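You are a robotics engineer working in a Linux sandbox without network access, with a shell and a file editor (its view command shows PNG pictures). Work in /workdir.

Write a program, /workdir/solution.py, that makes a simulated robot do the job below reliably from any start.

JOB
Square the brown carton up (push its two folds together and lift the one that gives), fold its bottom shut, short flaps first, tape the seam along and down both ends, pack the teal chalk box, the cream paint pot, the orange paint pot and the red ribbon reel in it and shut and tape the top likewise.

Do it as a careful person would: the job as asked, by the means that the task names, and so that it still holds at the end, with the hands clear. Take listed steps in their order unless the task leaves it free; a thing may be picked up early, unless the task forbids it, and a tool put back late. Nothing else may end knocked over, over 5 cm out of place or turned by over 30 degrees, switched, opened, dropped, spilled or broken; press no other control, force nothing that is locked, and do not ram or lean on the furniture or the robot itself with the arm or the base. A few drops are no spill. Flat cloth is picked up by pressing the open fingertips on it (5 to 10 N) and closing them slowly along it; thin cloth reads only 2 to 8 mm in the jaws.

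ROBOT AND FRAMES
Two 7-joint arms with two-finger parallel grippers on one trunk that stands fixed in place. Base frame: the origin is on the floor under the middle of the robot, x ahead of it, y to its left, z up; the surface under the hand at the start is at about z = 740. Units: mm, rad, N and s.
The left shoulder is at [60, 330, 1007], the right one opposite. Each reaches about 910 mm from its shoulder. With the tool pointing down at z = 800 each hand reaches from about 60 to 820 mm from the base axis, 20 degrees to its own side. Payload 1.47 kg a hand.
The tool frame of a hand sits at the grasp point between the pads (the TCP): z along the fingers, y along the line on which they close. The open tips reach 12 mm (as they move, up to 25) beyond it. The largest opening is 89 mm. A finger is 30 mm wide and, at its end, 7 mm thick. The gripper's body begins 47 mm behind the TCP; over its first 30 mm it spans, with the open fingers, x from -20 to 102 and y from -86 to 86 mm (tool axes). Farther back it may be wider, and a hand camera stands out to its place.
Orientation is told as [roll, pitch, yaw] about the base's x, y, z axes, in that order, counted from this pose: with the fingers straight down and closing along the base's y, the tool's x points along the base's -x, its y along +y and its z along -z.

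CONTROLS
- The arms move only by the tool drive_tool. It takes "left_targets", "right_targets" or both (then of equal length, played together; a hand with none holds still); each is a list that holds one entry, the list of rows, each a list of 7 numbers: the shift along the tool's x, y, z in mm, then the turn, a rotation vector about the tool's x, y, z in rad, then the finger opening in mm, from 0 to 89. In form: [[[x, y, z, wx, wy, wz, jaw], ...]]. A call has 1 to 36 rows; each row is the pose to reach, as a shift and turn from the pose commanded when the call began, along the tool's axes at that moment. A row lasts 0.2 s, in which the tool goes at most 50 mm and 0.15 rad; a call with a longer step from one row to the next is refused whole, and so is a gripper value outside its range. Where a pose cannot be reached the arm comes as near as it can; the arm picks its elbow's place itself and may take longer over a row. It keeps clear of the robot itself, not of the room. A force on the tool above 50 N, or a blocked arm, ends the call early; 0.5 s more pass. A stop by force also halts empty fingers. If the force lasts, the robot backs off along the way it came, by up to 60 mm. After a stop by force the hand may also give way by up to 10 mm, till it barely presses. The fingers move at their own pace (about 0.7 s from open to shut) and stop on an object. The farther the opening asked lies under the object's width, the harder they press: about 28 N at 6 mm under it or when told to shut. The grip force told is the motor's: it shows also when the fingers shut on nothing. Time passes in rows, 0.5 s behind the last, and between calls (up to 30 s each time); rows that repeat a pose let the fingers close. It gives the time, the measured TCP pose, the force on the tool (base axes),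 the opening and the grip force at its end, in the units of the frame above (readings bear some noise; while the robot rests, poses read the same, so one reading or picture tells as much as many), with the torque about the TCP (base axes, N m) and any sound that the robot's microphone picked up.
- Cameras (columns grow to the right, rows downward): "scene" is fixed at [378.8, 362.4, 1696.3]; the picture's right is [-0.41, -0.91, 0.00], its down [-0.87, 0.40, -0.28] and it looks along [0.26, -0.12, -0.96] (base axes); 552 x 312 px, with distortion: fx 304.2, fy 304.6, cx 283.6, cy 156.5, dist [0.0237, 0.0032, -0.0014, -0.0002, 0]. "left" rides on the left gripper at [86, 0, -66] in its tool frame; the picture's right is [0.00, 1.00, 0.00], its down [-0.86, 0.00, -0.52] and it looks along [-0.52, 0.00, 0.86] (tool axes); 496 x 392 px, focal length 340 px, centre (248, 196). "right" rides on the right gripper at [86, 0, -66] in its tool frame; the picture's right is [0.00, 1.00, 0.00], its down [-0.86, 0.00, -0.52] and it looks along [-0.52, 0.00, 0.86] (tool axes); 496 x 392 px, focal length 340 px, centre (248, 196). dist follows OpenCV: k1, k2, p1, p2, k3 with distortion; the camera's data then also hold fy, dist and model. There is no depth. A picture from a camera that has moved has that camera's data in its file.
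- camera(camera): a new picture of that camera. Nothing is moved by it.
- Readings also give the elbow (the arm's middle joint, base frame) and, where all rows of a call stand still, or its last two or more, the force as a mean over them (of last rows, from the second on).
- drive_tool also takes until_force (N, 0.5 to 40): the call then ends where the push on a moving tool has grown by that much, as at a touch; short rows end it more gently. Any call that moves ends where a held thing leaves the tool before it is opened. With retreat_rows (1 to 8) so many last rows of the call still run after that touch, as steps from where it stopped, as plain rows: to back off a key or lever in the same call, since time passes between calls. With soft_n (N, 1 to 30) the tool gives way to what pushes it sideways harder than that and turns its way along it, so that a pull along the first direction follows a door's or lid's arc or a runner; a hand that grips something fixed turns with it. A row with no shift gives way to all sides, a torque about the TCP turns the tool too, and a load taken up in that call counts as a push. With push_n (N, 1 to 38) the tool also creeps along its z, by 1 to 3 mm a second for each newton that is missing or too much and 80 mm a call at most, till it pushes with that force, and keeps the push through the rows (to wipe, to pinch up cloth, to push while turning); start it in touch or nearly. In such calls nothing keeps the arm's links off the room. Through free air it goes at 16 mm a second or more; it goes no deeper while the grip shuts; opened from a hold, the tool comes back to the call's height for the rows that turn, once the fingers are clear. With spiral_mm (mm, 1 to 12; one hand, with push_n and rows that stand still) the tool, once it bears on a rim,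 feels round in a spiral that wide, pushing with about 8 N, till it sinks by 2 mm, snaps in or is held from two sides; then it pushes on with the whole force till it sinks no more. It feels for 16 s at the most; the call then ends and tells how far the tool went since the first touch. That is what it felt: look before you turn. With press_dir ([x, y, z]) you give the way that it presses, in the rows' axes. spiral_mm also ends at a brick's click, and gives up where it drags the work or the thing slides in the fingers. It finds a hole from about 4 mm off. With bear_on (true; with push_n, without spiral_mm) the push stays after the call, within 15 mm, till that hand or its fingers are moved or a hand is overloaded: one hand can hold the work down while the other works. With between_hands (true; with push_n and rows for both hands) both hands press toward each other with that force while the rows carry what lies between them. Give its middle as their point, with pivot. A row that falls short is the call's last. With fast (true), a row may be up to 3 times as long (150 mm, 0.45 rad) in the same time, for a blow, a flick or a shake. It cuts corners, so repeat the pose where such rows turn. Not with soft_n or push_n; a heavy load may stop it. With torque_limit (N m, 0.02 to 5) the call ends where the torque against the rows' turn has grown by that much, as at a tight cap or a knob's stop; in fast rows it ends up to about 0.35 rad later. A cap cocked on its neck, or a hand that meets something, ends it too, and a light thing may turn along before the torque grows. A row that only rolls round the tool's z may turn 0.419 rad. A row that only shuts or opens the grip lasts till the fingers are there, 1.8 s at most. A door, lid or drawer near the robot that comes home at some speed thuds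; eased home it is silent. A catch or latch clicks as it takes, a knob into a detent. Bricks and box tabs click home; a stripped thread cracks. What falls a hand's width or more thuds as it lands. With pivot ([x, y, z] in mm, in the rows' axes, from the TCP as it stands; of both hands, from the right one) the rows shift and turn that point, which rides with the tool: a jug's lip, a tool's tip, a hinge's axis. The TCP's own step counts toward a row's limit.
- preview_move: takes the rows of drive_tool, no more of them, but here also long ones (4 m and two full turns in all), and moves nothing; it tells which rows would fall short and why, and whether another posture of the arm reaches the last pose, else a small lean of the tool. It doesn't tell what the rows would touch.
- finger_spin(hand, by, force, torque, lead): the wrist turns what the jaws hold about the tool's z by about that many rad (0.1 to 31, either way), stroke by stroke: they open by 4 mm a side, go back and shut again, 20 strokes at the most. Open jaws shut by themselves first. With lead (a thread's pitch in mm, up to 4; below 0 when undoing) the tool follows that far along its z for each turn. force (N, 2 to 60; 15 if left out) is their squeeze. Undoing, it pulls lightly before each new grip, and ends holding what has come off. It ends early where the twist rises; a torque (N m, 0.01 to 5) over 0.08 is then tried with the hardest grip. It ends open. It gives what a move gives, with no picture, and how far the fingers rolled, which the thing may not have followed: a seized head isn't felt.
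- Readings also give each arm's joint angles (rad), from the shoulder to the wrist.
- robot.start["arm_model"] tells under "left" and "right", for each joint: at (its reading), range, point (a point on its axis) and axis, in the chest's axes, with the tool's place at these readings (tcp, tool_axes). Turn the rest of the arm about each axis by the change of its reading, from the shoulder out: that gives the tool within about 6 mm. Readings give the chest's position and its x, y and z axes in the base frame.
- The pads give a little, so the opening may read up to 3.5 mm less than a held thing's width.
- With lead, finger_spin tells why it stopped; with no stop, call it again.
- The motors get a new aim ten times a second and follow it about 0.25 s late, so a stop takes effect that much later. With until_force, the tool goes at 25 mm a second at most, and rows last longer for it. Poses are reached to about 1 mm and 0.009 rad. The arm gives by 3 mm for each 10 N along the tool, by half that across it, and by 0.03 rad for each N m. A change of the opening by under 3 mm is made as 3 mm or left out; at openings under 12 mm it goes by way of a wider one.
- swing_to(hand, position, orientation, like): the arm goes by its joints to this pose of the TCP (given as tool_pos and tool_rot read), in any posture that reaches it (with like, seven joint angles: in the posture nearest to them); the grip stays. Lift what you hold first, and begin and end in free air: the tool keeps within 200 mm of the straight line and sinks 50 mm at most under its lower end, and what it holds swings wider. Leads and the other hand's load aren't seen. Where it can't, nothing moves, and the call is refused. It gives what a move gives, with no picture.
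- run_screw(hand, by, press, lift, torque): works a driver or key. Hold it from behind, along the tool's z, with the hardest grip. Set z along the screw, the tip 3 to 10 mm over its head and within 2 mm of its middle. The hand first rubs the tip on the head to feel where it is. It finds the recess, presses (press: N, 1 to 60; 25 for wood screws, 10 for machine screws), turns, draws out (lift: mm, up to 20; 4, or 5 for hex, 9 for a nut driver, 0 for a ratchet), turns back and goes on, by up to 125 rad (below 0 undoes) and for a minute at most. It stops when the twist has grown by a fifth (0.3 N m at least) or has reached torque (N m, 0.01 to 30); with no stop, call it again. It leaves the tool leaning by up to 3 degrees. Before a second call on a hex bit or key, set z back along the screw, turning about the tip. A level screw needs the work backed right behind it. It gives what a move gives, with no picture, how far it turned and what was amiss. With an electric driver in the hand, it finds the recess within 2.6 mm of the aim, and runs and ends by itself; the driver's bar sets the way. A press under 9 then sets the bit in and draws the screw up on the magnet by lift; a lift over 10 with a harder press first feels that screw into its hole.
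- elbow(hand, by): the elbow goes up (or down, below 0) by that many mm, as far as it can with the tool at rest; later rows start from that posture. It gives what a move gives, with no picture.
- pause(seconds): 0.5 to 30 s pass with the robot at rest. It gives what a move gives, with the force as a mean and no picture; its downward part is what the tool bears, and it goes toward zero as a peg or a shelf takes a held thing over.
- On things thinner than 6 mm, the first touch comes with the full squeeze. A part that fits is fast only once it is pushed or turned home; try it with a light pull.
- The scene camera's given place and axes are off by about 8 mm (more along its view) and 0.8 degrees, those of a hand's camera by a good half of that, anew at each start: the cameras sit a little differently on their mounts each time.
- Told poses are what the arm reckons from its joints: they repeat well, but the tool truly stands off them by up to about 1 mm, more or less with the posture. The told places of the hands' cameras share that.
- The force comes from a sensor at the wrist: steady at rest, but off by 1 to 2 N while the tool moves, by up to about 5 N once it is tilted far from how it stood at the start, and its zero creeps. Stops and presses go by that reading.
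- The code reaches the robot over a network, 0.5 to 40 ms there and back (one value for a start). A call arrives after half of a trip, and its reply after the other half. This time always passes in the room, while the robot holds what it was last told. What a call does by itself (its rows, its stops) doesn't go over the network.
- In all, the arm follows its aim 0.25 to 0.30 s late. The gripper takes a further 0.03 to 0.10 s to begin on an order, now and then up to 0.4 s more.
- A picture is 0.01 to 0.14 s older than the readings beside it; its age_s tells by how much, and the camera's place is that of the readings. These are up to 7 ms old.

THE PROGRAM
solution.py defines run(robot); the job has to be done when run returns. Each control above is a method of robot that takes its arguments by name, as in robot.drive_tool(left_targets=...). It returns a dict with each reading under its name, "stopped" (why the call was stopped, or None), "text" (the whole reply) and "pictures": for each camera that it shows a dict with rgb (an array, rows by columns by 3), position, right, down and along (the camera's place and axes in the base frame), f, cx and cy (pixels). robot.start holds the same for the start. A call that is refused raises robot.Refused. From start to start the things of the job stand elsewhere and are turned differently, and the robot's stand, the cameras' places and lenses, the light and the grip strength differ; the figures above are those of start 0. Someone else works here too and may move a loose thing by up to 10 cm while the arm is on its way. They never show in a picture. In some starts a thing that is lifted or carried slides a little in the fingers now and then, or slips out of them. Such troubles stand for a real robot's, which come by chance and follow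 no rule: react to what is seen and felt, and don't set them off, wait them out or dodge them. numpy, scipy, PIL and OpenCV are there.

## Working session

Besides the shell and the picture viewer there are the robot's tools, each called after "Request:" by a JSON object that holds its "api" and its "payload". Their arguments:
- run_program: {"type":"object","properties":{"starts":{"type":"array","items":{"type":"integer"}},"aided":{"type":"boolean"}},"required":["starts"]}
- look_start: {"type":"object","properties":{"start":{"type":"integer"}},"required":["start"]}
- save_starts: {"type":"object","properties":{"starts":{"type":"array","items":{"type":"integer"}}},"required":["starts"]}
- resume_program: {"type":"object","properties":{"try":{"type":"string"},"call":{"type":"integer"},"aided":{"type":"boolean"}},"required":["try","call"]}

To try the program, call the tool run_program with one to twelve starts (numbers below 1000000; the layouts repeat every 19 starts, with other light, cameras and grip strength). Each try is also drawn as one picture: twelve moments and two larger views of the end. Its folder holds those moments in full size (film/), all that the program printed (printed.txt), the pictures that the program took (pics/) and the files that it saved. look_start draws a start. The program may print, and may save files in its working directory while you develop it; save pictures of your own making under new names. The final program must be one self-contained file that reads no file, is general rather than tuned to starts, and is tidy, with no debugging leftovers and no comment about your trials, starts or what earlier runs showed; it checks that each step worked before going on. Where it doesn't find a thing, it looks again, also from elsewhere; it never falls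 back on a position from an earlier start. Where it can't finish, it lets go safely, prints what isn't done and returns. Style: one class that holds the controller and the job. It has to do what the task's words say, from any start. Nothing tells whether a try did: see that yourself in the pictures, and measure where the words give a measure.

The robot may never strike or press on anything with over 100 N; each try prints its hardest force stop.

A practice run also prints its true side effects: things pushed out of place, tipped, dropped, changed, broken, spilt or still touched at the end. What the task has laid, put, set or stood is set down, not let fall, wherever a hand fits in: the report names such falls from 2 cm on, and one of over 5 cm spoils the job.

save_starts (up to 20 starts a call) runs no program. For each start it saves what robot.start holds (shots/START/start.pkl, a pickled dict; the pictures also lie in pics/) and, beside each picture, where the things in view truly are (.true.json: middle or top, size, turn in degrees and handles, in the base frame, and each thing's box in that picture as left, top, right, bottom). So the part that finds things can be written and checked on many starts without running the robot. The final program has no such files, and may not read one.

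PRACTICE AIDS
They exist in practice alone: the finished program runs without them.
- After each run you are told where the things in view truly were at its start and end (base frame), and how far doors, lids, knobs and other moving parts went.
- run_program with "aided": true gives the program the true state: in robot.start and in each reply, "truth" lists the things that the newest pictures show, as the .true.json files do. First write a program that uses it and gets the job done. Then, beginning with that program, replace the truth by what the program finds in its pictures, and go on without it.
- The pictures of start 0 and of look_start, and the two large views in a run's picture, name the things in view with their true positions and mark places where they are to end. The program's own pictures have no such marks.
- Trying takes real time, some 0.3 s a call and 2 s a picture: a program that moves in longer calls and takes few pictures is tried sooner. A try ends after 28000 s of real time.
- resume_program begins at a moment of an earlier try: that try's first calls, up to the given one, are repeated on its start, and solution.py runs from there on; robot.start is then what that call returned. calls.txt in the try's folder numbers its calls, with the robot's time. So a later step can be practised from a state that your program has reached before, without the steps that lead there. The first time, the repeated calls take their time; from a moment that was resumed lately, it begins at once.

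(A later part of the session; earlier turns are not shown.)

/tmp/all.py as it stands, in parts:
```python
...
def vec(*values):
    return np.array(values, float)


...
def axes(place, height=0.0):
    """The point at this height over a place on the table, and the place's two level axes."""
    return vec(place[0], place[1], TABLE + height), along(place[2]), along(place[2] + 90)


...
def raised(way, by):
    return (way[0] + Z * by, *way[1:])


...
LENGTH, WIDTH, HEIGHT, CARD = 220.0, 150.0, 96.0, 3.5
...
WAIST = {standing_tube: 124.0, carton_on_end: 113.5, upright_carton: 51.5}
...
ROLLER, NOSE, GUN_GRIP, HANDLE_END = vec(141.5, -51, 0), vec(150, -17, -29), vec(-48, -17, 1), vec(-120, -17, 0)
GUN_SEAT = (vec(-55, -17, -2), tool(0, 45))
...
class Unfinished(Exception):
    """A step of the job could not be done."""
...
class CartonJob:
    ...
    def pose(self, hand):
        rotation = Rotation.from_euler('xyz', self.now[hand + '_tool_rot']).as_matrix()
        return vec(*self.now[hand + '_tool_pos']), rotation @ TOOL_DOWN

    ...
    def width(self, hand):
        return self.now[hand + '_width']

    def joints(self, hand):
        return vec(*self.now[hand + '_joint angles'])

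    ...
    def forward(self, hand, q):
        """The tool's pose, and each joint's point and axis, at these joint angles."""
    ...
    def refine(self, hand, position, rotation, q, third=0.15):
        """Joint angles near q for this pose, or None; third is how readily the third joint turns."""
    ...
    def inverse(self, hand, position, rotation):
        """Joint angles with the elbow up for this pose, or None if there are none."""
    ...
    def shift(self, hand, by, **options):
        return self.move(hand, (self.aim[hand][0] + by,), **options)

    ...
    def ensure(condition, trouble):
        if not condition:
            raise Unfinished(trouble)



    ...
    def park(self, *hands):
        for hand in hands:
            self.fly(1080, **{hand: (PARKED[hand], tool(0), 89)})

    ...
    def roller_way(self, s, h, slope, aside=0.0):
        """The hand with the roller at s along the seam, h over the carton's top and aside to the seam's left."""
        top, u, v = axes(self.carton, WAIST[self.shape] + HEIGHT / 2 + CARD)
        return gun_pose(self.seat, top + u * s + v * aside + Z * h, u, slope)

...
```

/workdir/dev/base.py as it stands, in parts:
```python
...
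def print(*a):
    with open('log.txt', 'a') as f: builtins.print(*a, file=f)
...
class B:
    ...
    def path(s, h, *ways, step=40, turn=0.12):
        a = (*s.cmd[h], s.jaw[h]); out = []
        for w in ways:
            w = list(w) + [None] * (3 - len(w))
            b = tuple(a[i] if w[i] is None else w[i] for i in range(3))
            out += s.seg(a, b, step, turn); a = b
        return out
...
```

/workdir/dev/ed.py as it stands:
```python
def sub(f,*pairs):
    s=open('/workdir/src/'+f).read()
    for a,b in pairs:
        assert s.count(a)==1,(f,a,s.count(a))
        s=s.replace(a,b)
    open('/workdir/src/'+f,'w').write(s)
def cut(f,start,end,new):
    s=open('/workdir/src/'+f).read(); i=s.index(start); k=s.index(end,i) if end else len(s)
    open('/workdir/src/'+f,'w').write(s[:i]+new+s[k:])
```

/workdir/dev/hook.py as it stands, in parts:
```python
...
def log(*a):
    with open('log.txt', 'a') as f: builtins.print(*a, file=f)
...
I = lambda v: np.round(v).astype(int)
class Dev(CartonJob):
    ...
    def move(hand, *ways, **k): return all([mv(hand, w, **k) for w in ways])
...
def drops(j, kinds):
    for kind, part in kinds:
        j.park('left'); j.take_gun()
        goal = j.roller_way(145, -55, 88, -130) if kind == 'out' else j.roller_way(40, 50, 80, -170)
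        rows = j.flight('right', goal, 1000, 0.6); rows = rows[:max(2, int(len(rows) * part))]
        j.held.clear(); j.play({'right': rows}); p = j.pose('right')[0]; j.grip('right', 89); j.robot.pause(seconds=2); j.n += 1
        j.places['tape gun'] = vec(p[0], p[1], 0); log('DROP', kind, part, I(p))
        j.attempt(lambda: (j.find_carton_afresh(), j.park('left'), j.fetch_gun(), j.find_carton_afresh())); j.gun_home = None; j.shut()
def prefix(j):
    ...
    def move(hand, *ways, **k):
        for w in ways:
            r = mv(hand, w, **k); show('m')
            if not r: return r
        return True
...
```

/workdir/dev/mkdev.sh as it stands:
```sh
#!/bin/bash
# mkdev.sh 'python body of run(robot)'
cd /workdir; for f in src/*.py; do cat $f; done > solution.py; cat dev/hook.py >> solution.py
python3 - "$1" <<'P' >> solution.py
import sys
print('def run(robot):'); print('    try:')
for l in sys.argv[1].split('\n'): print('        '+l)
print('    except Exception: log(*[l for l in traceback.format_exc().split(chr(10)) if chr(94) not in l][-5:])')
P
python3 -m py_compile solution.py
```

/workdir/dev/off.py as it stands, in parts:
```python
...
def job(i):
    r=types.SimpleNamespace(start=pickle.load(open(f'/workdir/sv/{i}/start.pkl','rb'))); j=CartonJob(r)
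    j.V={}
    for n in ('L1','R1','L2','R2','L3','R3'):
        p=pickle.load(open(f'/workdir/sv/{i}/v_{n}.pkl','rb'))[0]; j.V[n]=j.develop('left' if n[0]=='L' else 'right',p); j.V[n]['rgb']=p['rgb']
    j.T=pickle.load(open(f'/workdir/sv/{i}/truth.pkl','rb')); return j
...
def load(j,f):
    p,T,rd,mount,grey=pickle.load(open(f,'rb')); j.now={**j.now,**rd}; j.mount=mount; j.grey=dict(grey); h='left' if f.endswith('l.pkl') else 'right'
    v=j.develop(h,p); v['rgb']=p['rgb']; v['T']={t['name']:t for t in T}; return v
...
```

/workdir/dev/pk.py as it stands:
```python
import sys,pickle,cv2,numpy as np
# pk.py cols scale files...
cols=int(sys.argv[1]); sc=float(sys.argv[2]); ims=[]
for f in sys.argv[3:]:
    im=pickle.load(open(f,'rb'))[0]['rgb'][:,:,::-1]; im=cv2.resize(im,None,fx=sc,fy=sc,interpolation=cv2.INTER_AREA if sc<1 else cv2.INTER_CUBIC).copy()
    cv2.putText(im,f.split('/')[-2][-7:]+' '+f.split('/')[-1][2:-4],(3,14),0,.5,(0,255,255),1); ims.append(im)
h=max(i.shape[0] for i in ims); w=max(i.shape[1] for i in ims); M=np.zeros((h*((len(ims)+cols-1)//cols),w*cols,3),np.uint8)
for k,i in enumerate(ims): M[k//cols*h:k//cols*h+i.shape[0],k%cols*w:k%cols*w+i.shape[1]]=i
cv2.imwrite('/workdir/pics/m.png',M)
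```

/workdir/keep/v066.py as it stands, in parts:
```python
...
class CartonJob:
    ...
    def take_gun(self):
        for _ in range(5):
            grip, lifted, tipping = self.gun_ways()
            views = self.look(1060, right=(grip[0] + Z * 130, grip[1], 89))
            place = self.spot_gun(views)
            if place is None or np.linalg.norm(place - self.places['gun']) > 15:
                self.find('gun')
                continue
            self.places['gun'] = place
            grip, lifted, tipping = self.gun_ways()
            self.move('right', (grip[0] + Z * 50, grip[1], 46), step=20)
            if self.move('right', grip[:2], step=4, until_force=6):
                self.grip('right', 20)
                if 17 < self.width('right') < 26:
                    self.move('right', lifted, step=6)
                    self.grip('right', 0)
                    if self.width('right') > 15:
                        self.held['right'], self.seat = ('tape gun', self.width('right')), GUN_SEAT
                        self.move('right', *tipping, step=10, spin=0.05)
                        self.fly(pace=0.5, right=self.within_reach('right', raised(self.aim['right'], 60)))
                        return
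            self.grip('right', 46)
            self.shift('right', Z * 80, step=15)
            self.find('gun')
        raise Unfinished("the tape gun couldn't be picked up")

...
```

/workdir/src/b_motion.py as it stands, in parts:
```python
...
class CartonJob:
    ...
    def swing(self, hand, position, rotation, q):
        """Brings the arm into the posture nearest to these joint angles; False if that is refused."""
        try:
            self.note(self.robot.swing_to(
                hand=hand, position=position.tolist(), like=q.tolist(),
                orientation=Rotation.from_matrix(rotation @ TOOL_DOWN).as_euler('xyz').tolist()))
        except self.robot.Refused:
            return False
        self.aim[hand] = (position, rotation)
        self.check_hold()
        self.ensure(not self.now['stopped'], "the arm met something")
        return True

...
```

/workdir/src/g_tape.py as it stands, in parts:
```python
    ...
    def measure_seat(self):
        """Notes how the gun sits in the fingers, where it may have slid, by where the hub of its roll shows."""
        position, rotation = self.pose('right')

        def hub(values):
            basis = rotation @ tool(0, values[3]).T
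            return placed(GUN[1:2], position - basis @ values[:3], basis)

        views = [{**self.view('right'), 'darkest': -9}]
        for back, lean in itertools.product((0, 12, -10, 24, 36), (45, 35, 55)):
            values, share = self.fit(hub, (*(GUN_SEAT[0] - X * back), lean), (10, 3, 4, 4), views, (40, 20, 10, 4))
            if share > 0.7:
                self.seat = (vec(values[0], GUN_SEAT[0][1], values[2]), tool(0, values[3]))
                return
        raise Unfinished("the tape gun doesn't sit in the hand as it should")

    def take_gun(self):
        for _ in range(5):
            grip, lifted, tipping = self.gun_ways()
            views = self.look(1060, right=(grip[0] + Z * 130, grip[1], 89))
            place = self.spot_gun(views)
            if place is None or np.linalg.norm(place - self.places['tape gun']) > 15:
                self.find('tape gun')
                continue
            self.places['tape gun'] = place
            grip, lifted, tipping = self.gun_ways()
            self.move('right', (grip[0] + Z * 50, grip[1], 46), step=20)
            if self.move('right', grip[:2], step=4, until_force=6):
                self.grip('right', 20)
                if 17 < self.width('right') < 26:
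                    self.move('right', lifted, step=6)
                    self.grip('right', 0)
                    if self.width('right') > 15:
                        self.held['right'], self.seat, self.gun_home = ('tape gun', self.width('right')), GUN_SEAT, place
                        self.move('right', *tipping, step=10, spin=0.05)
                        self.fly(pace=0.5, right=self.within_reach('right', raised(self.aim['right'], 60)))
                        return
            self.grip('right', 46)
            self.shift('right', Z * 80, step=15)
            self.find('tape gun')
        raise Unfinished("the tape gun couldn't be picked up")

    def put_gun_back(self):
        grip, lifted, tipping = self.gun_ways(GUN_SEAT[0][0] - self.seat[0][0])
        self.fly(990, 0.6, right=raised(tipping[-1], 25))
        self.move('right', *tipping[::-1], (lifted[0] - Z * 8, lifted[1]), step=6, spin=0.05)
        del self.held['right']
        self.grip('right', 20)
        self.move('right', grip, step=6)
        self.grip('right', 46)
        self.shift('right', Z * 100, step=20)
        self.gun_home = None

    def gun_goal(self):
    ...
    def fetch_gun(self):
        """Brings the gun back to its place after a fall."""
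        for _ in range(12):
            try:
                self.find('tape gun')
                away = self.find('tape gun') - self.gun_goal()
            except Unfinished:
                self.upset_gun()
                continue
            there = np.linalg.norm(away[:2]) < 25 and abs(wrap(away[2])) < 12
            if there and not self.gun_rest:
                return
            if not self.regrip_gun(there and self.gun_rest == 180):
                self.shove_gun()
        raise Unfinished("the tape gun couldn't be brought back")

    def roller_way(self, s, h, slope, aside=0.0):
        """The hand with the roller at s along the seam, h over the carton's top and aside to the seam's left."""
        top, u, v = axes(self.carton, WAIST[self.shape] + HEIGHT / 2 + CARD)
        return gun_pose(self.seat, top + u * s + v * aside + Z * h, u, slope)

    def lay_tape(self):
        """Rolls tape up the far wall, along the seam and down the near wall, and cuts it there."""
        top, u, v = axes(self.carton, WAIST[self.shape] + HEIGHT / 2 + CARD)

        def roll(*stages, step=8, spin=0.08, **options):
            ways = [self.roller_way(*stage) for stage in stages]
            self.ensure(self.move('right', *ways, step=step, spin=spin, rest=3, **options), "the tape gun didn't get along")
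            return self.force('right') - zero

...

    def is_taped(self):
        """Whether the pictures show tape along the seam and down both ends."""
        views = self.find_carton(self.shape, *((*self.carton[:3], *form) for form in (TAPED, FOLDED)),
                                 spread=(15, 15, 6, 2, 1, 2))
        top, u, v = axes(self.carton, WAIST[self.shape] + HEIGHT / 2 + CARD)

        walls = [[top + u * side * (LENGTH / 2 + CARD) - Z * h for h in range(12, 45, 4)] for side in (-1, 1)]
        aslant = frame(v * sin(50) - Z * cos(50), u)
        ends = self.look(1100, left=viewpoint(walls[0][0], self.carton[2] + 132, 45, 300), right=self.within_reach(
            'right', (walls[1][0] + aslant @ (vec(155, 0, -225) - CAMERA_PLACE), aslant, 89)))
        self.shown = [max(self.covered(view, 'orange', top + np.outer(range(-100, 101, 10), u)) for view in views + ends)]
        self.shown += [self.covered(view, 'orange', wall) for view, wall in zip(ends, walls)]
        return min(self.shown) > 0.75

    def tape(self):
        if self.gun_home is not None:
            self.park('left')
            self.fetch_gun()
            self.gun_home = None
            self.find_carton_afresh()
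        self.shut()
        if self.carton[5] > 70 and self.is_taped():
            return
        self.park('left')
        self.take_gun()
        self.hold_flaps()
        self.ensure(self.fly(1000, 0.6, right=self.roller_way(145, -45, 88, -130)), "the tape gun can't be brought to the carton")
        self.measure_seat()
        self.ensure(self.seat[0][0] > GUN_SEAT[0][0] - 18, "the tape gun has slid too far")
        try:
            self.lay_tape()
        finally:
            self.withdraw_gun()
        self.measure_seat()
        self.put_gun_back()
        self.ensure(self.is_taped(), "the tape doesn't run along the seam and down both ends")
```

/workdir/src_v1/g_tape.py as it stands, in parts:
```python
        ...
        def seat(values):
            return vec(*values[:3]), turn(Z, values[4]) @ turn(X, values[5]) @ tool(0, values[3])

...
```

```bash
cd /workdir && for r in runs/085_start*; do echo $r $(grep -E "place_for_carton" $r/log.txt | cut -d' ' -f3-); grep -E "measure_seat \[|lay_tape [.r]" $r/log.txt | sed -E 's/.*(q1=.*)/   \1/; s/.*true.*\] (\[.*\])$/ \1/' | tr '\n' ' '; echo; done; python3 dev/pk.py 2 1 runs/085_start38/v_181r.pkl runs/085_start38/v_225r.pkl
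```

```text
runs/085_start38 [511. 45. -14.]
 [-1  3  2 17  8 10 16]    q1=0.3  [ 3 -3 -1 21  7 10 17]  [ 0  3  1 18  9  9 14]    q1=0.9  [ 22  -8 -13  17  26  -9  -6] 
runs/085_start39 [440. 90. -14.]
 [ 5  1 -2 19  9  9 16]    q1=0.8  [ 5 -5 -1 22  6  9 19]  [ 5  1 -2 20 10  8 14]    q1=0.8  [ 4 -5  0 24  8  8 17] 
runs/085_start40 [455. 45. -14.]
 [ 3  1 -2 19  9 10 15]    q1=0.6  [ 6 -5 -2 22  5 10 18]  [ 5  1 -3 20 10  9 14]    q1=0.8  [ 4 -5 -2 24  7  8 17] 
runs/085_start41 [485. 60. -14.]
 [ 6  2 -5 17  9 11 15]    q1=1.0  [ 8 -4 -5 21  5  9 18]  [ 3  2 -1 19 10  9 14]    q1=0.7  [ 4 -4 -1 23  9  8 15] 
runs/085_start42 [500. 45. -14.]
 [ 2  2 -1 17  9 11 15]    q1=0.6  [ 7 -4 -4 21  6  9 17]  [ 1  2  1 18  9  9 14]    q1=0.6  [ 1 -3  1 23  9  9 15] 
runs/085_start43 [511. 45. -14.]
 [ 1  2  0 17  8 11 15]    q1=0.5  [ 6 -3 -3 20  6 10 17]  [ 3  3 -2 18 10 10 14]    q1=0.7  [ 6 -3 -4 22  6  8 16] 
runs/085_start44 [496. 75. -14.]
 [ 2  2  0 17  9 10 16]    q1=0.6  [ 5 -3 -2 21  6  9 18]  [ 2  3  0 18  9  9 14]    q1=0.7  [ 5 -3 -2 23  7  8 16] 
runs/085_start45 [546. 75. -10.]
 [ 1  5  1 14  8 11 16]    q1=0.5  [ 5 -1 -3 19  7 10 16]  [ 1  5  1 15  8 10 15] 
runs/085_start46 [510. 45. -14.]
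 [ 2  2  0 17  9 11 15]    q1=0.6  [ 5 -4 -3 21  8 10 16]  [ 0  3  1 18  9  9 14]    q1=0.4  [ 3 -3 -1 22  8  9 16] 
runs/085_start47 [492. 45. -14.]
 [ 3  2 -2 17  9 11 15]    q1=0.6  [ 6 -4 -3 21  6  9 18]  [ 1  2  1 19  9  9 14]    q1=0.5  [ 3 -4 -1 23  8  8 16] 
```

View /workdir/pics/m.png

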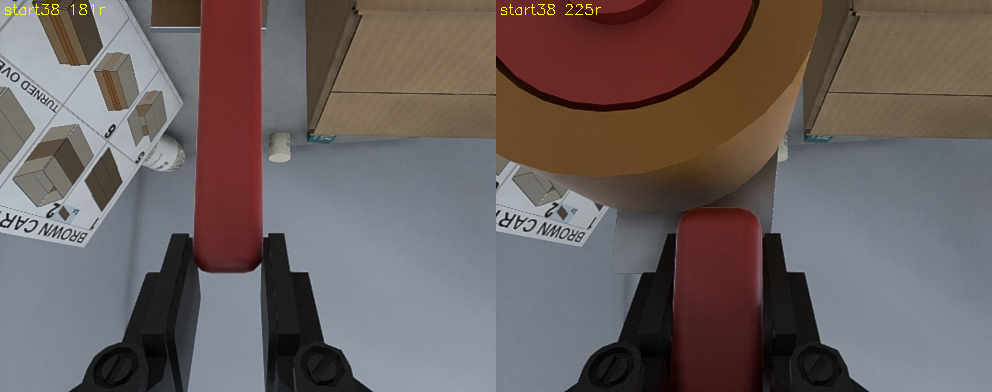

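```bash
cd /workdir && cat dev/ed.py && cat >> dev/hook.py <<'E'
def jtrace(j, hand='right', n=3):
    pl = j.play
    def play(paths, **k):
        if hand not in paths or len(paths) > 1: return pl(paths, **k)
        rows = paths[hand]
        for i in range(0, len(rows), n):
            r = pl({hand: rows[i:i + n]}, **k); log(' ', i, I(j.pose(hand)[0]), I(j.joints(hand) * 10), I(vec(*j.now[hand + '_elbow'])))
            if not r: return r
        return True
    j.play = play
E
dev/mkdev.sh "j=resumed(robot,'085_start38',456); log(I(j.joints('right')*10), j.now['right_elbow']); jtrace(j); j.withdraw_gun()"
```

```text
def sub(f,*pairs):
    s=open('/workdir/src/'+f).read()
    for a,b in pairs:
        assert s.count(a)==1,(f,a,s.count(a))
        s=s.replace(a,b)
    open('/workdir/src/'+f,'w').write(s)
def cut(f,start,end,new):
    s=open('/workdir/src/'+f).read(); i=s.index(start); k=s.index(end,i) if end else len(s)
    open('/workdir/src/'+f,'w').write(s[:i]+new+s[k:])
```

Request:
{"api": "resume_program", "payload": {"try": "085_start38", "call": 456, "aided": true}}

```text
start 38: the program ran to its end; ended at 1101 s after 11 calls; force stops 0; side effects: tape gun is still touched; picture: runs/086_start38/film.png
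truly, at the start (base frame, mm): brown carton middle [608.0, 136.0, 742.0], turned -73.0 degrees; teal chalk box middle [623.0, 425.0, 752.0], turned 69.0 degrees; brown carton inside top [567.0, 124.0, 818.0], turned -73.0 degrees; cream paint pot middle [721.0, 465.0, 767.0], turned -11.0 degrees; orange paint pot middle [546.0, 306.0, 767.0], turned -108.0 degrees; red ribbon reel middle [827.0, 406.0, 755.0], turned 65.0 degrees; brown carton back bottom flap middle [569.0, -32.0, 751.0], turned to 0.0 degrees (shut 90.0, open 0.0); brown carton front bottom flap middle [525.0, 111.0, 742.0], turned to 0.0 degrees (shut 90.0, open 0.0); brown carton left bottom flap middle [519.0, 146.0, 748.0], turned to 0.0 degrees (shut 90.0, open 0.0); brown carton back wall middle [652.0, -7.0, 751.0], turned to 178.0 degrees (shut 90.0, open 0.0); brown carton left wall middle [597.0, 170.0, 748.0], turned to 2.0 degrees (shut 90.0, open 0.0); red tape gun middle [603.0, -267.0, 769.0], turned 34.0 degrees; brown carton back top flap middle [734.0, 18.0, 751.0], turned to 0.0 degrees (shut 90.0, open 0.0); brown carton front top flap middle [690.0, 161.0, 742.0], turned to 0.0 degrees (shut 90.0, open 0.0); brown carton left top flap middle [676.0, 194.0, 748.0], turned to 0.0 degrees (shut 90.0, open 0.0)
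truly, at the end (base frame, mm): brown carton middle [493.0, -30.0, 790.0], turned 165.0 degrees; teal chalk box middle [513.0, 44.0, 759.0], turned -55.0 degrees; cream paint pot middle [437.0, 65.0, 774.0], turned 34.0 degrees; orange paint pot middle [590.0, 24.0, 774.0], turned 66.0 degrees; red ribbon reel middle [513.0, 45.0, 787.0], turned 10.0 degrees; red tape gun middle [531.0, -137.0, 1040.0], turned -16.0 degrees; brown carton front top flap middle [503.0, 7.0, 838.0], turned to 90.2 degrees (shut 90.0, open 0.0); brown carton left top flap middle [584.0, 26.0, 834.0], turned to 90.0 degrees (shut 90.0, open 0.0); brown carton right top flap middle [441.0, 63.0, 834.0], turned to 90.0 degrees (shut 90.0, open 0.0); brown carton back top flap middle [522.0, 82.0, 838.0], turned to 90.3 degrees (shut 90.0, open 0.0); brown carton left wall middle [621.0, 16.0, 790.0], turned to 89.9 degrees (shut 90.0, open 0.0); brown carton right wall middle [404.0, 73.0, 790.0], turned to 89.9 degrees (shut 90.0, open 0.0); brown carton back wall middle [532.0, 119.0, 790.0], turned to 90.1 degrees (shut 90.0, open 0.0); brown carton front bottom flap middle [503.0, 7.0, 742.0], turned to 90.0 degrees (shut 90.0, open 0.0); brown carton left bottom flap middle [584.0, 26.0, 745.0], turned to 89.7 degrees (shut 90.0, open 0.0); brown carton back bottom flap middle [522.0, 82.0, 742.0], turned to 90.0 degrees (shut 90.0, open 0.0)
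truly, parts that move: brown carton back bottom flap turns from 90 (shut) to 0 (open) degrees: 0 at the start, 0 to 90.3 on the way, 90 at the end; brown carton front bottom flap turns from 90 (shut) to 0 (open) degrees: 0 at the start, -0.5 to 90.3 on the way, 90 at the end; brown carton left bottom flap turns from 90 (shut) to 0 (open) degrees: 0 at the start, 0 to 91.9 on the way, 89.7 at the end; brown carton back wall turns from 90 (shut) to 0 (open) degrees: 178 at the start, 45.1 to 178 on the way, 90.1 at the end; brown carton left wall turns from 90 (shut) to 0 (open) degrees: 2 at the start, 2 to 134.9 on the way, 89.9 at the end; brown carton back top flap turns from 90 (shut) to 0 (open) degrees: 0 at the start, -0.2 to 90.3 on the way, 90.3 at the end; brown carton front top flap turns from 90 (shut) to 0 (open) degrees: 0 at the start, -1.6 to 90.3 on the way, 90.2 at the end; brown carton left top flap turns from 90 (shut) to 0 (open) degrees: 0 at the start, 0 to 90.5 on the way, 90 at the end
```

```bash
cd /workdir && cat runs/086_start38/log.txt
```

```text
[ 7  0  7 26 11 -6 17] [62.0, -282.0, 1301.1]
  0 [266 113 984] [ 8  0  8 25 13 -7 16] [  60 -277 1300]
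  3 [ 266  114 1023] [ 8 -1  8 24 16 -6 13] [  39 -298 1302]
  6 [ 266  113 1061] [ 8 -2  7 23 18 -6 10] [  28 -312 1302]
  0 [ 309   72 1066] [ 9 -3  4 23 22 -4  5] [  24 -344 1302]
  3 [ 351   28 1072] [13 -3 -2 22 25 -4  0] [  56 -378 1301]
  6 [ 392  -13 1078] [17 -4 -7 21 27 -5 -3] [ 102 -414 1289]
  9 [ 436  -56 1083] [ 19  -6 -10  20  26  -6  -4] [ 149 -448 1265]
  12 [ 478  -98 1089] [ 21  -7 -12  18  26  -8  -6] [ 191 -469 1236]
  15 [ 506 -126 1093] [ 22  -8 -13  17  26  -9  -6] [ 217 -474 1215]
```

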